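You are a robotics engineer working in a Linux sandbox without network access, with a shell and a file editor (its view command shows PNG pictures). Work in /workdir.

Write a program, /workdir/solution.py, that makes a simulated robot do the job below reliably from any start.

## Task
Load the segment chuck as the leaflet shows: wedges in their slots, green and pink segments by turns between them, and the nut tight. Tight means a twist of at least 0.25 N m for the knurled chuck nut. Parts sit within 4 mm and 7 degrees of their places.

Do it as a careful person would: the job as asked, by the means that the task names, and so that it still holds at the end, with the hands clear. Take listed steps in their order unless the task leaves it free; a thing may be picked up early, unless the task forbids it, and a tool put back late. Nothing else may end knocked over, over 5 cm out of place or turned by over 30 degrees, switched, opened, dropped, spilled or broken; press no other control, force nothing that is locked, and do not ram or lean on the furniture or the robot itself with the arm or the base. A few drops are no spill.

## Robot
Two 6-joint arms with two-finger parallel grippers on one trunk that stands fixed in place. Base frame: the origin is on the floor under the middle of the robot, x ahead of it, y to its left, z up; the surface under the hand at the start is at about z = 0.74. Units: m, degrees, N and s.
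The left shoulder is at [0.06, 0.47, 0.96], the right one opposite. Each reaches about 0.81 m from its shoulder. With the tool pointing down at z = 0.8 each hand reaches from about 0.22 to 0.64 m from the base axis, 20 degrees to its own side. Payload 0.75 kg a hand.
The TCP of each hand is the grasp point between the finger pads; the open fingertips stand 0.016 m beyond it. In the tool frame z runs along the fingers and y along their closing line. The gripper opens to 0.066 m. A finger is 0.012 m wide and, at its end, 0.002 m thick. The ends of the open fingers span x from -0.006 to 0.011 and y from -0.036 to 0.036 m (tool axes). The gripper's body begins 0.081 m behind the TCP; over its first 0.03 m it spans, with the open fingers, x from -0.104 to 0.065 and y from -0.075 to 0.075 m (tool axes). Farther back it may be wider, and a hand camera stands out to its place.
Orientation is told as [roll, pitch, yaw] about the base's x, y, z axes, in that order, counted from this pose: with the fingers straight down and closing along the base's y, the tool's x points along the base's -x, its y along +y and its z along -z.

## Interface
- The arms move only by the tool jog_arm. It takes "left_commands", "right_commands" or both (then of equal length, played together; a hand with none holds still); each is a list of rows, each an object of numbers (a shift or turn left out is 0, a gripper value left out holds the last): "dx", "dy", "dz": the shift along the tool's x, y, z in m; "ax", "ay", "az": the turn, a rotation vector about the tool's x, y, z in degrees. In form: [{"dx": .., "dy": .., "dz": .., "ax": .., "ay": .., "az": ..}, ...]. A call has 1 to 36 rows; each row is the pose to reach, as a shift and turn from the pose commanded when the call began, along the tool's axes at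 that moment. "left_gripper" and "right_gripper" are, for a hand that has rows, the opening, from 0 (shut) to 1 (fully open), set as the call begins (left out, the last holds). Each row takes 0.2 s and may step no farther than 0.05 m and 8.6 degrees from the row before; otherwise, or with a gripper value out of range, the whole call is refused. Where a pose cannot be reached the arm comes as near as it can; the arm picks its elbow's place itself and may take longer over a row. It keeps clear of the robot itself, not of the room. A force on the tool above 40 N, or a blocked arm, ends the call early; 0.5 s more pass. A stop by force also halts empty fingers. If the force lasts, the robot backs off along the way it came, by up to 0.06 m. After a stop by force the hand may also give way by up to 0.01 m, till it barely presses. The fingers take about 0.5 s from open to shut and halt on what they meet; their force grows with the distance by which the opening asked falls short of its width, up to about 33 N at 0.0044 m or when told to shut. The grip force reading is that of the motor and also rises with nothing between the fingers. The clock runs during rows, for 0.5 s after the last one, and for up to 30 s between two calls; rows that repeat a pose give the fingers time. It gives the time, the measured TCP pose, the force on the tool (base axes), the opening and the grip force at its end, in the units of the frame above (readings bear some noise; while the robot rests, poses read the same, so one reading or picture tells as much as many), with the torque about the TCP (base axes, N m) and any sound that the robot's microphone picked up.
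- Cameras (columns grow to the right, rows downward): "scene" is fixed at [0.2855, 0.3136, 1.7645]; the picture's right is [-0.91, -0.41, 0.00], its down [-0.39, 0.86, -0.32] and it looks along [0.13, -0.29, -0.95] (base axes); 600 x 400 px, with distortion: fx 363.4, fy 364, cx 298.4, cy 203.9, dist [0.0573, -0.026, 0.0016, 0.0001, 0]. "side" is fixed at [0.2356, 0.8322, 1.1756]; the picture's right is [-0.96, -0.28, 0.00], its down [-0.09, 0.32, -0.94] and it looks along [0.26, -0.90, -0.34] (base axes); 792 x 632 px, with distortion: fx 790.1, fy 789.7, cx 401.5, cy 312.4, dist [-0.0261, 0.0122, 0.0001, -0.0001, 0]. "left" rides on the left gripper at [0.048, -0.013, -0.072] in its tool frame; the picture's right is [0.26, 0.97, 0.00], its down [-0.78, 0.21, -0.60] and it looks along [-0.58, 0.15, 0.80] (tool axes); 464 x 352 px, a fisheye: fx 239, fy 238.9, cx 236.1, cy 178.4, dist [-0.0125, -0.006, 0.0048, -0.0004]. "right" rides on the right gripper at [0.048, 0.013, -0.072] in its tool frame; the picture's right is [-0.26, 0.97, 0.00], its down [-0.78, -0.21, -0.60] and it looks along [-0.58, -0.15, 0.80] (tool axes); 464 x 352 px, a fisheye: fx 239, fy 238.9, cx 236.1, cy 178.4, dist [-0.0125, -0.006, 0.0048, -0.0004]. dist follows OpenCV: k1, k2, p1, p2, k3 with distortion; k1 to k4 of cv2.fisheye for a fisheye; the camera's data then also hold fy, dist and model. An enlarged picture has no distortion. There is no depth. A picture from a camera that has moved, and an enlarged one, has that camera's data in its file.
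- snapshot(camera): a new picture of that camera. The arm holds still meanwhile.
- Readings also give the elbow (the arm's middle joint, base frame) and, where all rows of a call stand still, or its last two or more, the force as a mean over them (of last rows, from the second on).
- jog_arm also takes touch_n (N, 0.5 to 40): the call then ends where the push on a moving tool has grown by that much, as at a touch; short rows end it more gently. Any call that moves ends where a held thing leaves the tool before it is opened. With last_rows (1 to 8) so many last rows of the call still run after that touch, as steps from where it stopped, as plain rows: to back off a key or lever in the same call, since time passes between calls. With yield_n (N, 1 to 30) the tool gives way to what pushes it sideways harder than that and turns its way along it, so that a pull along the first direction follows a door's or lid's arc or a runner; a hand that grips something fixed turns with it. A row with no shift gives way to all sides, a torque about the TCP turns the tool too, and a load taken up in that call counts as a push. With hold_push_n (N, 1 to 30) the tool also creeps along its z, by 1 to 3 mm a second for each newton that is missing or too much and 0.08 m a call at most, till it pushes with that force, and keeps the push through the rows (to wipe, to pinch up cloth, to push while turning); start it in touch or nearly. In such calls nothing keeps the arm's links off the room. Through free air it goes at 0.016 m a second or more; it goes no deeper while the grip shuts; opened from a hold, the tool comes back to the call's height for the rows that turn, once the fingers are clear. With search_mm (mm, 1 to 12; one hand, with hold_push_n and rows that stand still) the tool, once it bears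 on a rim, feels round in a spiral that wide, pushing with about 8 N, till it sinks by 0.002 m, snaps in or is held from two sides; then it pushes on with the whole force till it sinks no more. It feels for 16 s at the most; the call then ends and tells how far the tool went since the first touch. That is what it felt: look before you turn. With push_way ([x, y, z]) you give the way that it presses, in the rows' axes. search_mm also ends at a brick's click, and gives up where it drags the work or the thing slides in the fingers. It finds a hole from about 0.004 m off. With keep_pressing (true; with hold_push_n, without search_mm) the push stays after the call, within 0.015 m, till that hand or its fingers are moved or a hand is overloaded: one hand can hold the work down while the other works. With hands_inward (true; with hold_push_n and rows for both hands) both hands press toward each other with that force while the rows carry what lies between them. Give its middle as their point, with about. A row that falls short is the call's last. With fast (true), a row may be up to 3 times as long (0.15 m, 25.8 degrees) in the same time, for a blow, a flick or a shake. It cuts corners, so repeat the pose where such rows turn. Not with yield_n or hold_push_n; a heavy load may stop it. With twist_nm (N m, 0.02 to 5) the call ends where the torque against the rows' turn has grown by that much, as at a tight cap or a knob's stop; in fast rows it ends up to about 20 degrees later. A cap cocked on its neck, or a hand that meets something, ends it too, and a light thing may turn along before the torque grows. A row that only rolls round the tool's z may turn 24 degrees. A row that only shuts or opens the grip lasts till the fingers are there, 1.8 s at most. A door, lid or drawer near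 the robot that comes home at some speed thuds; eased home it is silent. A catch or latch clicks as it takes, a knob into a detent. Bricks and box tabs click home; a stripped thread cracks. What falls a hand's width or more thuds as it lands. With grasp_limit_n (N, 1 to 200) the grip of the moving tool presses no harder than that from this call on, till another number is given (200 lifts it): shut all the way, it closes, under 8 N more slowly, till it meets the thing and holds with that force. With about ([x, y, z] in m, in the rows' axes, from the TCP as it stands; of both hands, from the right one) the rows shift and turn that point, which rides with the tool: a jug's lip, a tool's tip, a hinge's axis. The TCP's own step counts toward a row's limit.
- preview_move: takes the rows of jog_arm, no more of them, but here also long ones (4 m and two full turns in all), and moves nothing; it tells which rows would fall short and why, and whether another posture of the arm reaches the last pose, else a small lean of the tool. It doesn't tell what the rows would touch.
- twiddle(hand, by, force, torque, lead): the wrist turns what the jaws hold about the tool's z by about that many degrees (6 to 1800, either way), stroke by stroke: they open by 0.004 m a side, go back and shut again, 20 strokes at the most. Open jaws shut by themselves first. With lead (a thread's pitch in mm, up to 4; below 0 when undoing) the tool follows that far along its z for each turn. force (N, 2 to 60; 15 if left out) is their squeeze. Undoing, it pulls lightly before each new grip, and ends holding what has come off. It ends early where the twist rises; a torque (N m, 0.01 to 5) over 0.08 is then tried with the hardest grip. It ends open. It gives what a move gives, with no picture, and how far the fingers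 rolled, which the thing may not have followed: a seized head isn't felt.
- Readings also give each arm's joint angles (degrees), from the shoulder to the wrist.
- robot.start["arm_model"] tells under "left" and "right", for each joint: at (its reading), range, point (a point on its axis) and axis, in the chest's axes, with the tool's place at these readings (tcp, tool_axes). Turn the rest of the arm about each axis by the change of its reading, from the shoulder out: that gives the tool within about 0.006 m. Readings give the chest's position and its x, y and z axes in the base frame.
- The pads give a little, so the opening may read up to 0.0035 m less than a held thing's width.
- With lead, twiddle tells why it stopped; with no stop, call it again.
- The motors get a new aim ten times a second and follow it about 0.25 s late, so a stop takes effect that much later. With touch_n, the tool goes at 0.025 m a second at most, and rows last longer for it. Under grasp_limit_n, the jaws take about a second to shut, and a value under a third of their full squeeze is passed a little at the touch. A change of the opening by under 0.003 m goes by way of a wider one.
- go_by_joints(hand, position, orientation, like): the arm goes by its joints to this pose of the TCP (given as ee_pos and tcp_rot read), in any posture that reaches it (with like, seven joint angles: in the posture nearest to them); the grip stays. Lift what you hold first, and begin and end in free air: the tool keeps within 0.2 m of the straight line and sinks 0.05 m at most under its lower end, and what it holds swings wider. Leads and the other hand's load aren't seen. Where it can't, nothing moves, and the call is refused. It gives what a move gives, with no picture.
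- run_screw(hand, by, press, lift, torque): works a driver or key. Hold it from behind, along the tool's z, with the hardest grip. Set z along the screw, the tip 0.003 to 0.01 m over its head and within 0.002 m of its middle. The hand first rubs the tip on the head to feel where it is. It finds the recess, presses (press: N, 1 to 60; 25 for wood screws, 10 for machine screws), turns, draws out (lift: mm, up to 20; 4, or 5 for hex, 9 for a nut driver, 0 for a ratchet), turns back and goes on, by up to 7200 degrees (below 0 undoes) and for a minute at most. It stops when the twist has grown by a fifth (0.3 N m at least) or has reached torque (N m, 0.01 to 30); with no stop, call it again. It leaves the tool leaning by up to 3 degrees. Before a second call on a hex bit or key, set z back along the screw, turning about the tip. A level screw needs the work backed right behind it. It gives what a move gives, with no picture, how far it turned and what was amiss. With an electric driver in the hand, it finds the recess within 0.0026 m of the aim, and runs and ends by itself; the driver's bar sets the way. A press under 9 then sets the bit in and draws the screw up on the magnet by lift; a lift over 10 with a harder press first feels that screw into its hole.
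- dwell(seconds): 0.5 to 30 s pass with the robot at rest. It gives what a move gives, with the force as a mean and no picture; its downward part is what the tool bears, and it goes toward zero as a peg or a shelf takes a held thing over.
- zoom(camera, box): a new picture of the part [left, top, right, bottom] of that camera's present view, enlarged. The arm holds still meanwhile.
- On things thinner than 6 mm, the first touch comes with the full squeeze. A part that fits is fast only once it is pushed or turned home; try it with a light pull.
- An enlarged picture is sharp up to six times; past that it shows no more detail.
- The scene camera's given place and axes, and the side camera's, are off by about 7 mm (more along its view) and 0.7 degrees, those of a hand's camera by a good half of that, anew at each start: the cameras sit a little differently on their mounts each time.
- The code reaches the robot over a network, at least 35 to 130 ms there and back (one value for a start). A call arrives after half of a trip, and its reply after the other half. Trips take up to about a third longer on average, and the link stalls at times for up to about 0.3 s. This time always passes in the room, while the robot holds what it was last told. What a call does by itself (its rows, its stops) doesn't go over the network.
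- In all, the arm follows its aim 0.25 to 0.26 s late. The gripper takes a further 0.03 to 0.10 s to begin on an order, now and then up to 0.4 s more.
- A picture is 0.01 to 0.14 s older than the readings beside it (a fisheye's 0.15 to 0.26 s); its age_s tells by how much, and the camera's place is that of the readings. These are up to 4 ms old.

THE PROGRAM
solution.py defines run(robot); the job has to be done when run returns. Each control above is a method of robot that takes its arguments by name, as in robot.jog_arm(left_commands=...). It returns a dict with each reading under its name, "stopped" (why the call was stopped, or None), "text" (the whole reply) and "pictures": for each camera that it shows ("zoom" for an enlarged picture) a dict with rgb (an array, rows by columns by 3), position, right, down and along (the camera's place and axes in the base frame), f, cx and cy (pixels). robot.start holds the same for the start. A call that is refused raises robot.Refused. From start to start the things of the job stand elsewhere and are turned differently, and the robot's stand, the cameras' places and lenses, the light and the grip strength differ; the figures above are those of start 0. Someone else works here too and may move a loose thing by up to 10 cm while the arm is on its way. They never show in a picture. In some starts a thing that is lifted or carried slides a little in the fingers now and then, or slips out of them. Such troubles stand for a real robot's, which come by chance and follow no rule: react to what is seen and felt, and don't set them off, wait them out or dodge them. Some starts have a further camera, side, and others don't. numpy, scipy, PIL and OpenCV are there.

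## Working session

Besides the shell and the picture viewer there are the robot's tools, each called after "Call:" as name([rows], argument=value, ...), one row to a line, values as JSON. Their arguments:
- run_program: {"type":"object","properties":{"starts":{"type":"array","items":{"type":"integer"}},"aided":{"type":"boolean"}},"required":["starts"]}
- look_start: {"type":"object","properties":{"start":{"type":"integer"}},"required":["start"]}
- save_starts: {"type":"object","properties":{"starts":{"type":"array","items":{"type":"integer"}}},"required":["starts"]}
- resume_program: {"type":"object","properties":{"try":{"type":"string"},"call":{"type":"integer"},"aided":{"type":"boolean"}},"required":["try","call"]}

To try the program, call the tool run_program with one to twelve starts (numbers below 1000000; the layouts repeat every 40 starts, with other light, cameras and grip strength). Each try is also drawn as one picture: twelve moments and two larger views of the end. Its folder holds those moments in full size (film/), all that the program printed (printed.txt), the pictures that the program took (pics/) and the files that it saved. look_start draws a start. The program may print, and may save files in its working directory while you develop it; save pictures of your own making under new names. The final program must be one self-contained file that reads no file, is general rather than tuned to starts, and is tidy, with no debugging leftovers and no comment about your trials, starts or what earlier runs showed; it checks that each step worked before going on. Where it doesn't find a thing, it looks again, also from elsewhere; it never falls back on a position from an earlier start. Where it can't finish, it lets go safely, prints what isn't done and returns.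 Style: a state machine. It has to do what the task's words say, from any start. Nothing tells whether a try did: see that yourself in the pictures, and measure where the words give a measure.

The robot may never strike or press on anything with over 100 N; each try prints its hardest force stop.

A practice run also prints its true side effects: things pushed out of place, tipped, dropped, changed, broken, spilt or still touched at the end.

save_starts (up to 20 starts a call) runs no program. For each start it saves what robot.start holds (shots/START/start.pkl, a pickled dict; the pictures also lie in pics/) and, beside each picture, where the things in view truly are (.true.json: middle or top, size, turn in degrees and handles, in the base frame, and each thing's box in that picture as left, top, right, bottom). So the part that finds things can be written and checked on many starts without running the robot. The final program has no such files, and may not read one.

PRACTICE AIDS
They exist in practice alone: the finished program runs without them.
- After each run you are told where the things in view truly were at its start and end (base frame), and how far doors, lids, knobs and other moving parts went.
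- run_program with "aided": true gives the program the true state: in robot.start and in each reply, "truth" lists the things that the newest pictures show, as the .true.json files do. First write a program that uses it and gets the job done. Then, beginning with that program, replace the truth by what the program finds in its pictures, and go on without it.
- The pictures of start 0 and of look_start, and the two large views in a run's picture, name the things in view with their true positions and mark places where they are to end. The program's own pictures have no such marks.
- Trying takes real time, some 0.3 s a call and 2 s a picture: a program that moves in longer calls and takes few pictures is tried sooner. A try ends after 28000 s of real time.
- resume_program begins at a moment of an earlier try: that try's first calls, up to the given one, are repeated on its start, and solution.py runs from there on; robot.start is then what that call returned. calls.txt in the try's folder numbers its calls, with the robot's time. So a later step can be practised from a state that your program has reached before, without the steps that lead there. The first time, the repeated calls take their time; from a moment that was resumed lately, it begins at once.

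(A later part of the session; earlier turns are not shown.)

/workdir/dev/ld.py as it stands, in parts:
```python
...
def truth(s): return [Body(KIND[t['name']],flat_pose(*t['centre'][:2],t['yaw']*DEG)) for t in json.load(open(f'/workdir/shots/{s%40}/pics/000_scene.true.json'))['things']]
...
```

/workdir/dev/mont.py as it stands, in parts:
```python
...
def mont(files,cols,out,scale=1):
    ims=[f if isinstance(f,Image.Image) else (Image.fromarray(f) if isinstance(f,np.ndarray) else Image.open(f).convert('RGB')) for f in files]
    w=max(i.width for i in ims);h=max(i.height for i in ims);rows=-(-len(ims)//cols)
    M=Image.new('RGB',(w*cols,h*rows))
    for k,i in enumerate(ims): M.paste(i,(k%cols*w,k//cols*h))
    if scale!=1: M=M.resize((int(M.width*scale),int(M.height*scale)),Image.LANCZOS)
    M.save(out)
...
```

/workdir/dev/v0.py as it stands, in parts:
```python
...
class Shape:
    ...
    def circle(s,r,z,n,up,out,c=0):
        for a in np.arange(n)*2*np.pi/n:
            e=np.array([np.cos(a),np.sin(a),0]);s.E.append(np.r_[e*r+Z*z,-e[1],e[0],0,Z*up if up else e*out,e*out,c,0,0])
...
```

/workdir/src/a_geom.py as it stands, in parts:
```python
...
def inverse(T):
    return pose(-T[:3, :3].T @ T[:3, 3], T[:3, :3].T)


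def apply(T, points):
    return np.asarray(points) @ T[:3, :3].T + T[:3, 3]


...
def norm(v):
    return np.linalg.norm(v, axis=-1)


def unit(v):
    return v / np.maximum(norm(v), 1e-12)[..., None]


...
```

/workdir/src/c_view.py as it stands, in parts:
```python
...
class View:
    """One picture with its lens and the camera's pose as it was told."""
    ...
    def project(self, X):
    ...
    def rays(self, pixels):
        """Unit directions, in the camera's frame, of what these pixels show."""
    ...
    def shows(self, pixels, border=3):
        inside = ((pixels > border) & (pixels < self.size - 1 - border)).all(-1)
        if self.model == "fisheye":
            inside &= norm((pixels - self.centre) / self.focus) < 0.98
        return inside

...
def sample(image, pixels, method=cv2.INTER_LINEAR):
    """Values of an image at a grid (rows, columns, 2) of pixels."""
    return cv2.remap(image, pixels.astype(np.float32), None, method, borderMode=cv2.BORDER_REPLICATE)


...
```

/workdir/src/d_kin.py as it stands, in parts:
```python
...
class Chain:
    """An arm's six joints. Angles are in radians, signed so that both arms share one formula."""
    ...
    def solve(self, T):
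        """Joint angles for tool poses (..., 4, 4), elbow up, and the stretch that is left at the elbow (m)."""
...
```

View /workdir/start0/pics/000_scene.png

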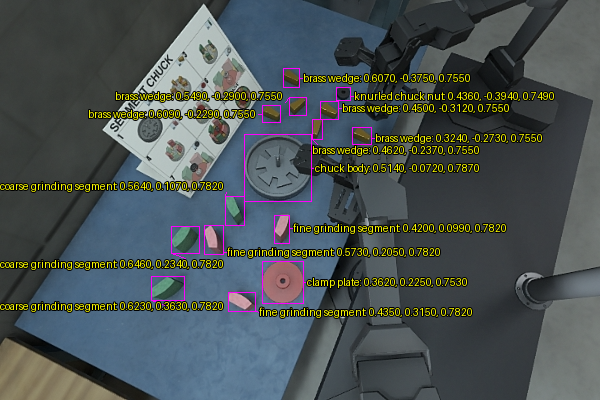

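View /workdir/start0/pics/000_side.png

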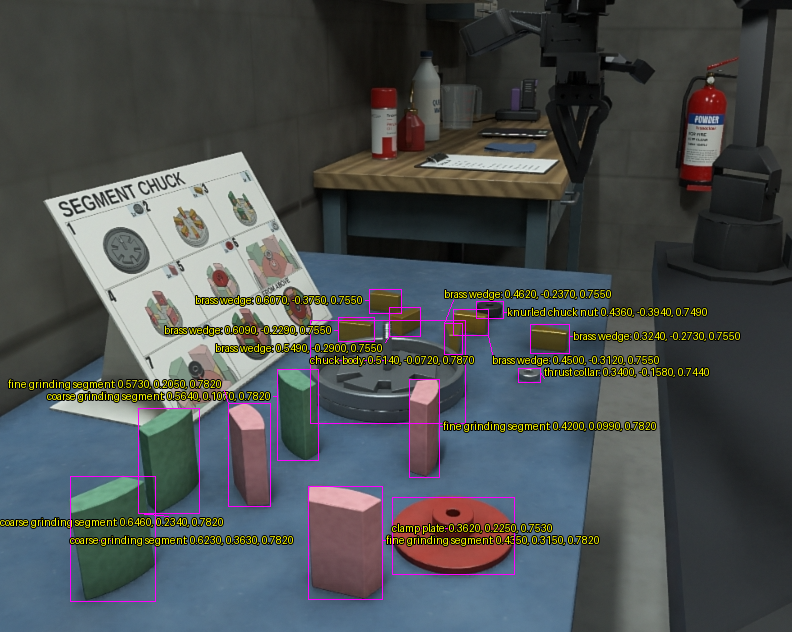

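```bash
cd /workdir && cat dev/mont.py dev/cams.py dev/armdata.py dev/e3.py; ls runs runs/005_start1 runs/005_start1/pics; cat shots/0/pics/000_scene.true.json | head -c 1800
```

```text
import sys,numpy as np
from PIL import Image
def mont(files,cols,out,scale=1):
    ims=[f if isinstance(f,Image.Image) else (Image.fromarray(f) if isinstance(f,np.ndarray) else Image.open(f).convert('RGB')) for f in files]
    w=max(i.width for i in ims);h=max(i.height for i in ims);rows=-(-len(ims)//cols)
    M=Image.new('RGB',(w*cols,h*rows))
    for k,i in enumerate(ims): M.paste(i,(k%cols*w,k//cols*h))
    if scale!=1: M=M.resize((int(M.width*scale),int(M.height*scale)),Image.LANCZOS)
    M.save(out)
if __name__=='__main__':
    mont(sys.argv[3:],int(sys.argv[1]),'/workdir/tmp/m.png',float(sys.argv[2]))
from ld import *
out={}
for s in range(40):
    d=pickle.load(open(f'/workdir/shots/{s}/start.pkl','rb'));B=truth(s)
    for c in('scene','side','left','right'):
        V=View(d['pictures'][c]);hand=c in('left','right');cam=V.told;fb=[]
        if hand:
            M=inverse(toolof(d,c))@V.told;M=find_mount(V,M,.066).camera;cam=toolof(d,c)@M;fb=finger_bodies(toolof(d,c),.066)
        fits=[]
        for c0 in search_shift(V,cam,B,fb,grid((.04,.04,.008 if hand else 0),.004),1.5,2):
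            if hand: fb=finger_bodies(c0@inverse(M),.066)
            fits.append(fit_edges(V,c0,spread(.02,3*DEG,(0,0,.4)) if hand else spread(.007,.7*DEG),B,[FIXED]*16,fb,reaches=(9,6,4,3,2.5,2.5) if hand else (4,3,2.5,2.5),anchors=None if hand else [cam]+[b.T for b in B]))
        f=max(fits,key=lambda f:f.support@f.counts);out[s,c]=(f.camera,f.camera@inverse(M) if hand else None,f.support@f.counts/f.counts.sum(),difference(cam,f.camera))
pickle.dump(out,open('/workdir/tmp/cams.pkl','wb'))
for c in('scene','side','left','right'): print(c,np.sort([out[s,c][2] for s in range(40)])[[0,1,2,5,20]],np.std([out[s,c][3] for s in range(40)],0)*np.r_[[1e3]*3,[57]*3])
from ld import *
import time
OUT=[];ims=[]
for s in (6,16,24,28):
    L=pickle.load(open(f'/workdir/runs/006_start{s}/log.pkl','rb'));st=L[0]['r'];B=truth(s)
    ch={a:Chain(st['arm_model'][a],st['chest position']) for a in('left','right')};mo={}
    for a in ch:
        V=View(st['pictures'][a]);M=inverse(toolof(st,a))@V.told;mo[a]=find_mount(V,M,st[a+'_finger_gap']).camera
        print(s,a,ch[a].shoulder,ch[a].upper,ch[a].bend/DEG,ch[a].fore,ch[a].hand)
    dq={a:np.zeros(6) for a in ch}
    for e in L[1:]:
        if e['kind']=='jog':
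            last=e;a=e['arm'];c=ch[a];T=toolof(e['r'],a);q=np.delete(e['r'][a+'_joint angles'],2)*c.signs*DEG
            rec=dict(s=s,a=a,tag=e['tag'],T=T,q=q,qi=c.solve(T)[0],qc=c.solve(pose(e['cp'],e['cR']))[0],F=e['r'][a+'_force'],t=e['r']['t'],fk=difference(c.forward(q),T),cmd=pose(e['cp'],e['cR']));OUT.append(rec)
        elif e['tag']!='finger':
            V=View(e['r']['pictures'][a]);tool=c.forward(rec['qi']+dq[a]);cam=tool@mo[a]
            fb=[b.at(b.T) for b in finger_bodies(tool,.066)]
            fits=[]
            for c0 in search_shift(V,cam,B[:1],fb,grid(.03,.004),2.5,3):
                fb=finger_bodies(c0@inverse(mo[a]),.066)
                fits.append(fit_edges(V,c0,spread(.02,4*DEG,(0,0,.15)),B[:1],[FIXED],fb,reaches=(10,8,6,4,3,2.5,2.5)))
            f=max(fits,key=lambda f:f.support[0]);true=f.camera@inverse(mo[a])
            rec.update(true=true,qt=c.solve(true)[0],sup=f.support[0],cov=f.covariance,told=inverse(T)@V.told)
            if f.support[0]>.6: dq[a]=wrap(rec['qt']-rec['qi'])*[1,0,0,1,1,1]
            if e['tag']=='big' and s==24 and len(ims)<6: ims.append(overlay(V,f.camera,f.bodies,finger_bodies(true,.066),k=1.2))
pickle.dump(OUT,open('/workdir/tmp/arm.pkl','wb'));mont(ims,3,'/workdir/tmp/m.png')
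for r in OUT:
    if r['tag']=='big' and r['s']==24: print(r['a'][0],np.round(r['qi']/DEG),'fk',np.round(r['fk'][:3]*1e3,1),'true-read',np.round((r['true'][:3,3]-r['T'][:3,3])*1e3,1),np.round(rot_vector(r['true'][:3,:3]@r['T'][:3,:3].T)/DEG,1),'dq',np.round(wrap(r['qt']-r['qi'])/DEG,1),round(r['sup'],2))
def run(robot):
    import io,contextlib
    try:
        with contextlib.redirect_stdout(open('out.txt','w')): main(robot)
    finally: save()
def main(robot):
    T=robot.start['truth']
    if isinstance(T,dict): T=T['things']
    LOG.append(dict(kind='start',r=robot.start))
    C=np.array([*T[0]['centre'][:2],.74])
    L=Arm(robot,'left');R=Arm(robot,'right')
    rng=np.random.default_rng(1)
    L.go([.25,.5,1.05],rpy2R([0,0,0]));R.go([.25,-.5,1.05],rpy2R([0,0,0]))
    for A,sg in((R,-1),(L,1)):
        sh=np.array([.06,.47*sg,0]);u=C-sh;u[2]=0;d=np.linalg.norm(u);u/=d;h=np.degrees(np.arctan2(u[1],u[0]))
        def ori(yaw,lean,side=0): return rv(np.cross(u,[0,0,1])*np.radians(lean))@rv(u*np.radians(side))@rpy2R([0,0,h+yaw])
        for g in (1,.6,.3,0):
            A.go(A.cp,A.cR,grip=g,hold=3);snap(robot,A.name,'finger');
            if g==1: zoom(robot,A.name,[150,80,330,260],'finger')
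        A.go(A.cp,A.cR,grip=1)
        for yaw,lean,side,back,z in [(0,0,0,.07,.2),(0,0,0,.07,.14),(0,20,0,0,.14),(0,40,0,-.03,.15),(60,30,15,0,.15),(120,10,-15,.03,.15),(160,0,0,.08,.15),(80,0,0,.08,.15),(0,0,20,.12,.15),(-70,0,-20,.1,.16),(-140,20,0,.02,.16),(-70,30,0,0,.14),(0,0,0,.15,.22),(0,10,0,.04,.13)]:
            A.go(C-u*back+[0,0,z],ori(yaw,lean,side),hold=1,astep=8,tag='big');snap(robot,A.name,'big')
        p0=A.cp.copy();R0_=A.cR.copy()
        v=np.cross([0,0,1],u)
        for ax in (v,u,np.array([0,0,1.])):
            for k in (4,8,12,8,4,0,-4,-8,-4,0):
                A.go(p0+ax*k*1e-3,R0_,hold=1,tag='small')
                if sg<0: snap(robot,A.name,'small')
        for k in (2,4,2,0,-2,-4,0):
            A.go(p0,rv([0,0,np.radians(k)])@R0_,hold=1,tag='small')
            if sg<0: snap(robot,A.name,'small')
        for k in range(4):
            r=robot.dwell(seconds=2);A.read(r);LOG.append(dict(kind='jog',arm=A.name,cp=A.cp.copy(),cR=A.cR.copy(),r=r,tag='dwell'))
        snap(robot,A.name,'dwell')
        A.go([.25,.5*sg,1.05],rpy2R([0,0,0]))
runs:
003_start0
004_start17
005_start1
005_start10
006_start16
006_start24
006_start28
006_start6

runs/005_start1:
calls.txt
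film
film.png
log.pkl
pics
printed.txt
solution.py

runs/005_start1/pics:
000_left.json
000_left.png
000_right.json
000_right.png
000_scene.json
000_scene.png
000_side.json
000_side.png
001_zoom.json
001_zoom.png
002_zoom.json
002_zoom.png
003_zoom.json
003_zoom.png
004_zoom.json
004_zoom.png
005_zoom.json
005_zoom.png
006_zoom.json
006_zoom.png
007_zoom.json
007_zoom.png
008_zoom.json
008_zoom.png
009_zoom.json
009_zoom.png
010_zoom.json
010_zoom.png
014_scene.json
014_scene.png
015_zoom.json
015_zoom.png
016_zoom.json
016_zoom.png
017_zoom.json
017_zoom.png
018_zoom.json
018_zoom.png
019_zoom.json
019_zoom.png
020_zoom.json
020_zoom.png
021_zoom.json
021_zoom.png
022_zoom.json
022_zoom.png
023_zoom.json
023_zoom.png
024_zoom.json
024_zoom.png
{"time_s": 0.0, "things": [{"name": "chuck body", "centre": [0.514, -0.072, 0.787], "size": [0.2, 0.2, 0.094], "yaw": -78.0, "tilt": 0, "foot_top_z": [0.74, 0.834], "box": [244, 134, 311, 201]}, {"name": "brass wedge", "centre": [0.609, -0.229, 0.755], "size": [0.051, 0.027, 0.03], "yaw": -8.0, "tilt": 0, "foot_top_z": [0.74, 0.77], "box": [262, 105, 280, 122]}, {"name": "coarse grinding segment", "centre": [0.564, 0.107, 0.782], "size": [0.026, 0.064, 0.085], "yaw": 49.0, "tilt": 0, "foot_top_z": [0.74, 0.825], "box": [225, 196, 244, 225]}, {"name": "brass wedge", "centre": [0.549, -0.29, 0.755], "size": [0.051, 0.027, 0.03], "yaw": 63.0, "tilt": 0, "foot_top_z": [0.74, 0.77], "box": [289, 97, 306, 115]}, {"name": "fine grinding segment", "centre": [0.42, 0.099, 0.782], "size": [0.026, 0.064, 0.085], "yaw": -175.0, "tilt": 0, "foot_top_z": [0.74, 0.825], "box": [274, 215, 289, 243]}, {"name": "brass wedge", "centre": [0.607, -0.375, 0.755], "size": [0.051, 0.027, 0.03], "yaw": -11.0, "tilt": 0, "foot_top_z": [0.74, 0.77], "box":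 [283, 68, 299, 87]}, {"name": "coarse grinding segment", "centre": [0.646, 0.234, 0.782], "size": [0.026, 0.064, 0.085], "yaw": 171.0, "tilt": 0, "foot_top_z": [0.74, 0.825], "box": [171, 226, 199, 253]}, {"name": "brass wedge", "centre": [0.462, -0.237, 0.755], "size": [0.051, 0.027, 0.03], "yaw": -76.0, "tilt": 0, "foot_top_z": [0.74, 0.77], "box": [312, 119, 322, 139]}, {"name": "fine grinding segment", "centre": [0.573, 0.205, 0.782], "size": [0.026, 0.064, 0.085], "yaw": -137.0, "tilt": 0, "foot_top_z": [0.74, 0.825], "box": [204, 225, 223, 254]}, {"name": "brass wedge", "centre": [0.45, -0.312, 0.755], "size": [0.051, 0.027, 0.03], "yaw": -11.0, "tilt": 0, "foot_top_z": [0.74, 0.77], "box": [320, 101, 338, 119]}, {"name": "coarse grinding
```

```bash
cd /workdir/dev && cat > t.py <<'E'
from ld import *
L=pickle.load(open('/workdir/runs/005_start1/log.pkl','rb'))
for e in L:
    if e['kind'] in('zoom','snap'):
        for k,p in e['r']['pictures'].items(): print(e['kind'],e['cam'],k,p['rgb'].shape,round(p['f']),round(p['cx']),round(p['cy']),np.median(p['rgb'].reshape(-1,3),0))
S={}
for s in range(40):
    for b in truth(s):
        p=b.T[:2,3];S.setdefault(b.kind,[]).append([*p,norm(p-(.06,.47)),norm(p-(.06,-.47))])
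for k,v in S.items():
    v=np.array(v);print(k,'x',v[:,0].min(),v[:,0].max(),'y',v[:,1].min(),v[:,1].max(),'near',np.percentile(v[:,2:].min(1),[0,10,50,75,90,97,100]))
E
python3 t.py; cat ../runs/005_start1/calls.txt | cut -c1-150 | sed -n 1,30p
```

```text
zoom side zoom (632, 792, 3) 2860 513 263 [ 79. 101. 114.]
zoom side zoom (632, 792, 3) 4850 -356 -176 [ 82. 109. 132.]
zoom side zoom (632, 792, 3) 4879 336 472 [ 73. 100. 104.]
zoom side zoom (632, 792, 3) 4816 -440 -325 [ 79. 106. 128.]
zoom side zoom (632, 792, 3) 4859 897 460 [ 78.  94. 104.]
zoom side zoom (632, 792, 3) 4834 417 539 [ 75. 103.  98.]
zoom side zoom (632, 792, 3) 4850 1310 405 [ 77.  98. 120.]
zoom side zoom (632, 792, 3) 4847 1381 490 [ 79. 107. 116.]
zoom side zoom (632, 792, 3) 4820 -765 -1052 [ 83. 111. 138.]
zoom side zoom (632, 792, 3) 4853 978 -692 [ 65.  88. 109.]
snap scene scene (400, 600, 3) 513 298 204 [ 73.  94. 111.]
zoom scene zoom (396, 600, 3) 1956 298 102 [ 85. 108. 129.]
zoom scene zoom (396, 600, 3) 3051 746 -391 [ 82. 104. 123.]
zoom scene zoom (396, 600, 3) 3085 -249 -204 [ 82. 107. 123.]
zoom scene zoom (396, 600, 3) 3092 935 -384 [ 81. 101. 119.]
zoom scene zoom (396, 600, 3) 3036 -256 171 [ 82. 106. 129.]
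zoom scene zoom (396, 600, 3) 3085 -442 -179 [ 79. 103. 121.]
zoom scene zoom (396, 600, 3) 3081 -177 431 [ 80. 103. 126.]
zoom scene zoom (396, 600, 3) 3043 -624 454 [ 78. 101. 125.]
zoom scene zoom (396, 600, 3) 3051 1460 -311 [ 77.  97. 116.]
zoom scene zoom (396, 600, 3) 3036 1072 271 [ 79.  99. 118.]
chuck x 0.367 0.583 y -0.155 0.055 near [0.46 0.51 0.59 0.61 0.63 0.65 0.7 ]
wedge x 0.287 0.74 y -0.524 -0.087 near [0.29 0.38 0.49 0.55 0.6  0.65 0.7 ]
green x 0.473 0.747 y -0.021 0.48 near [0.45 0.5  0.57 0.63 0.67 0.7  0.73]
pink x 0.293 0.633 y 0.021 0.48 near [0.33 0.4  0.47 0.52 0.56 0.61 0.69]
plate x 0.275 0.4 y -0.003 0.433 near [0.24 0.28 0.36 0.41 0.47 0.52 0.56]
collar x 0.262 0.716 y -0.542 0.138 near [0.25 0.27 0.44 0.54 0.62 0.66 0.7 ]
nut x 0.269 0.519 y -0.49 -0.135 near [0.24 0.28 0.33 0.4  0.44 0.47 0.5 ]
1 0.1 s zoom
2 0.3 s zoom
3 0.5 s zoom
4 0.6 s zoom
5 0.8 s zoom
6 0.9 s zoom
7 1.1 s zoom
8 1.2 s zoom
9 1.4 s zoom
10 1.5 s zoom
11 5.8 s jog_arm
12 10.6 s jog_arm
13 10.8 s snapshot
14 10.9 s zoom
15 11.0 s zoom
16 11.2 s zoom
17 11.3 s zoom
18 11.5 s zoom
19 11.6 s zoom
20 11.8 s zoom
21 11.9 s zoom
22 12.1 s zoom
23 12.2 s zoom
```

```bash
cd /workdir/dev && cat > t.py <<'E'
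from ld import *
C=pickle.load(open('/workdir/tmp/cams.pkl','rb'))
d=pickle.load(open('/workdir/shots/0/start.pkl','rb'))
for a in('left','right'):
    print(Chain(d['arm_model'][a],d['chest position']).limits.T/DEG)
# silhouettes of the gripper seen along its y and x axes from side cameras
cand=[]
for s in range(40):
    d=pickle.load(open(f'/workdir/shots/{s}/start.pkl','rb'))
    for c in('side',):
        V=View(d['pictures'][c]);cam=C[s,c][0]
        for a in('left','right'):
            T=C[s,a][1];P=apply(inverse(cam)@T,[(0,0,.02),(-.11,0,-.16),(.08,0,-.16),(0,.08,-.1),(0,-.08,-.1)])
            if V.shows(V.project(P)).all() and C[s,a][2]>.4:
                e=apply(inverse(T),cam[:3,3])-(0,0,-.1);cand.append((s,c,a,unit(e),norm(e),V,cam,T))
for c in cand: print(c[:5])
ims=[]
for ax in(1,0):
  for s,c,a,e,r,V,cam,T in sorted(cand,key=lambda c:-abs(c[3][ax]))[:2]:
    u,w=np.meshgrid(np.arange(-130,130,.5)*MM,np.arange(-210,30,.5)*MM)
    P=np.stack([u,0*u,w] if ax==1 else [0*u,u,w],-1)
    im=(255*(sample(V.rgb,V.project(apply(inverse(cam)@T,P)),cv2.INTER_CUBIC)/255.)**.5).astype(np.uint8)
    for k in range(-120,130,20):
        for j in range(-200,30,20): cv2.circle(im,((k+130)*2,(j+210)*2),2 if k and j else 3,(255,255,0) if k and j else (255,0,0),-1)
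    print(s,a,e);ims.append(im)
mont(ims,2,'/workdir/tmp/m.png')
E
python3 t.py
```

```text
[[-175. -104.    2. -175. -105. -175.]
 [ 175.   70.  178.  175.  126.  175.]]
[[-175. -104.    2. -175. -105. -175.]
 [ 175.   70.  178.  175.  126.  175.]]
(3, 'side', 'left', array([ 0.02, -0.97, -0.22]), np.float64(1.3338105853596323))
(3, 'side', 'right', array([ 0.05, -0.98, -0.21]), np.float64(1.0984301751750931))
(4, 'side', 'left', array([ 0.25, -0.97,  0.  ]), np.float64(1.0619465818663079))
(4, 'side', 'right', array([ 0.29, -0.96,  0.02]), np.float64(0.8308734282363043))
(5, 'side', 'left', array([ 0.3 ,  0.95, -0.03]), np.float64(0.763145345715363))
(5, 'side', 'right', array([0.23, 0.97, 0.04]), np.float64(1.1014678966993405))
(6, 'side', 'left', array([0.14, 0.99, 0.08]), np.float64(1.177582963119056))
(6, 'side', 'right', array([ 0.08,  1.  , -0.02]), np.float64(1.4755978231364708))
(7, 'side', 'left', array([ 0.02,  0.99, -0.13]), np.float64(0.7316014692590753))
(7, 'side', 'right', array([ 0.12,  0.96, -0.24]), np.float64(0.9877905015445924))
(8, 'side', 'left', array([ 0.13, -0.99, -0.04]), np.float64(1.018763091726491))
(9, 'side', 'left', array([-0.03, -1.  , -0.01]), np.float64(1.0457322579481738))
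(10, 'side', 'left', array([ 0.34,  0.94, -0.01]), np.float64(0.7962111269113505))
(10, 'side', 'right', array([0.23, 0.97, 0.01]), np.float64(1.052331218657763))
(11, 'side', 'left', array([ 0.33, -0.92, -0.2 ]), np.float64(1.2682699851669406))
(11, 'side', 'right', array([ 0.43, -0.89, -0.17]), np.float64(1.018552458595857))
(13, 'side', 'right', array([ 0.  ,  1.  , -0.03]), np.float64(1.1042677748353542))
(14, 'side', 'left', array([ 0.26,  0.93, -0.27]), np.float64(0.7258472964738077))
(15, 'side', 'right', array([ 0.11,  0.99, -0.06]), np.float64(1.0402817933960857))
(16, 'side', 'right', array([ 0.13, -0.96, -0.26]), np.float64(0.7023180839636051))
(17, 'side', 'left', array([ 0.36, -0.91, -0.2 ]), np.float64(1.0246454240280112))
(17, 'side', 'right', array([ 0.48, -0.87, -0.12]), np.float64(0.763880795420719))
(19, 'side', 'left', array([ 0.35, -0.92, -0.18]), np.float64(1.33166565964007))
(19, 'side', 'right', array([ 0.47, -0.85, -0.24]), np.float64(1.045106883642266))
(20, 'side', 'left', array([ 0.39, -0.9 , -0.17]), np.float64(1.378757226231502))
(20, 'side', 'right', array([ 0.42, -0.89, -0.16]), np.float64(1.0312618292085063))
(23, 'side', 'left', array([ 0.38, -0.92, -0.11]), np.float64(0.9254326185216675))
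(23, 'side', 'right', array([ 0.43, -0.89, -0.1 ]), np.float64(0.680241295449992))
(25, 'side', 'left', array([ 0.32, -0.92, -0.22]), np.float64(0.9693274952272883))
(26, 'side', 'left', array([ 0.06, -0.98, -0.18]), np.float64(1.3927204886404012))
(26, 'side', 'right', array([ 0.18, -0.98,  0.  ]), np.float64(1.0433406020898437))
(27, 'side', 'right', array([0.16, 0.98, 0.07]), np.float64(1.0104575590729232))
(28, 'side', 'left', array([ 0.17,  0.95, -0.27]), np.float64(0.8277771766475759))
(30, 'side', 'left', array([ 0.11, -0.99, -0.13]), np.float64(0.980103491364238))
(30, 'side', 'right', array([ 0.09, -0.99, -0.08]), np.float64(0.7144316009049602))
(31, 'side', 'left', array([ 0.47,  0.87, -0.13]), np.float64(1.0544447020797116))
(31, 'side', 'right', array([ 0.38,  0.91, -0.18]), np.float64(1.3848759995881335))
(32, 'side', 'left', array([ 0.34, -0.94,  0.02]), np.float64(1.056385493570138))
(32, 'side', 'right', array([ 0.53, -0.84,  0.08]), np.float64(0.771066147436332))
(33, 'side', 'right', array([ 0.19, -0.98, -0.03]), np.float64(0.7436565708526309))
(34, 'side', 'left', array([ 0.86,  0.5 , -0.05]), np.float64(0.7073030687550825))
(34, 'side', 'right', array([0.63, 0.78, 0.04]), np.float64(0.9169742965658193))
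(35, 'side', 'left', array([ 0.29, -0.95, -0.05]), np.float64(0.9736857910774895))
(36, 'side', 'left', array([ 0.07, -0.99, -0.14]), np.float64(1.0694816075064968))
(37, 'side', 'left', array([ 0.21,  0.96, -0.16]), np.float64(1.1039491272995978))
(37, 'side', 'right', array([ 0.12,  0.98, -0.14]), np.float64(1.368033964554671))
(38, 'side', 'left', array([ 0.03,  0.99, -0.12]), np.float64(0.788514849691472))
(39, 'side', 'left', array([ 0.24,  0.93, -0.27]), np.float64(1.0307668549645062))
(39, 'side', 'right', array([ 0.17,  0.97, -0.18]), np.float64(1.3153063818490769))
13 right [ 0.    1.   -0.03]
9 left [-0.03 -1.   -0.01]
34 left [ 0.86  0.5  -0.05]
34 right [0.63 0.78 0.04]
```

View /workdir/tmp/m.png

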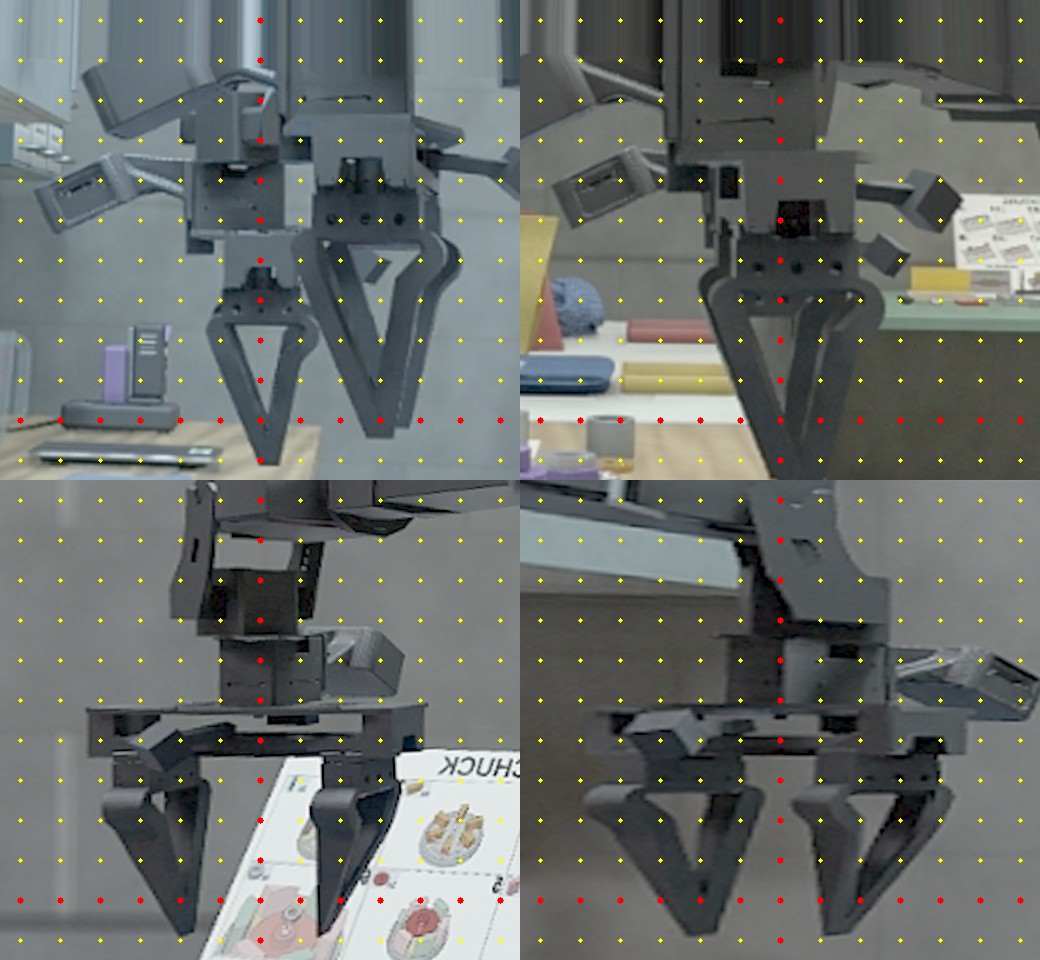

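```bash
cd /workdir/dev && cat > t.py <<'E'
from ld import *
C=pickle.load(open('/workdir/tmp/cams.pkl','rb'))
d=pickle.load(open('/workdir/shots/0/start.pkl','rb'))
def tri(a,b):
    A=np.zeros((3,3));B=np.zeros(3)
    for c,p in(('side',a),('scene',b)):
        cam=C[0,c][0];r=cam[:3,:3]@View(d['pictures'][c]).rays(np.array(p,float));P=np.eye(3)-np.outer(r,r);A+=P;B+=P@cam[:3,3]
    return np.linalg.solve(A,B)
P=np.array([tri((44,201),(107,142)),tri((243,152),(205,4)),tri((192,420),(191,197)),tri((331,320),(269,94)),tri((51,407),(137,162))])
print((P*1e3).round());print(norm(P[0]-P[1]),norm(P[2]-P[3]),norm(P[0]-P[2]),norm(P[1]-P[3]),norm(P[4]-P[2]))
ims=[]
for s in range(20):
    d=pickle.load(open(f'/workdir/shots/{s}/start.pkl','rb'));V=View(d['pictures']['scene']);cam=C[s,'scene'][0]
    y,x=np.meshgrid(np.arange(.75,-.75,-.005),np.arange(1.15,.1,-.005))
    ims.append(sample(V.rgb,V.project(apply(inverse(cam),np.stack([x,y,0*x+.74],-1)))))
mont(ims,4,'/workdir/tmp/m.png')
E
python3 t.py
```

```text
[[ 833.  130. 1009.]
 [ 823. -313. 1006.]
 [ 695.  117.  762.]
 [ 664. -295.  743.]
 [ 916.   81.  731.]]
0.4434812163159296 0.4133922983160159 0.28356279091712777 0.30779842491776965 0.22541608924567091
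```

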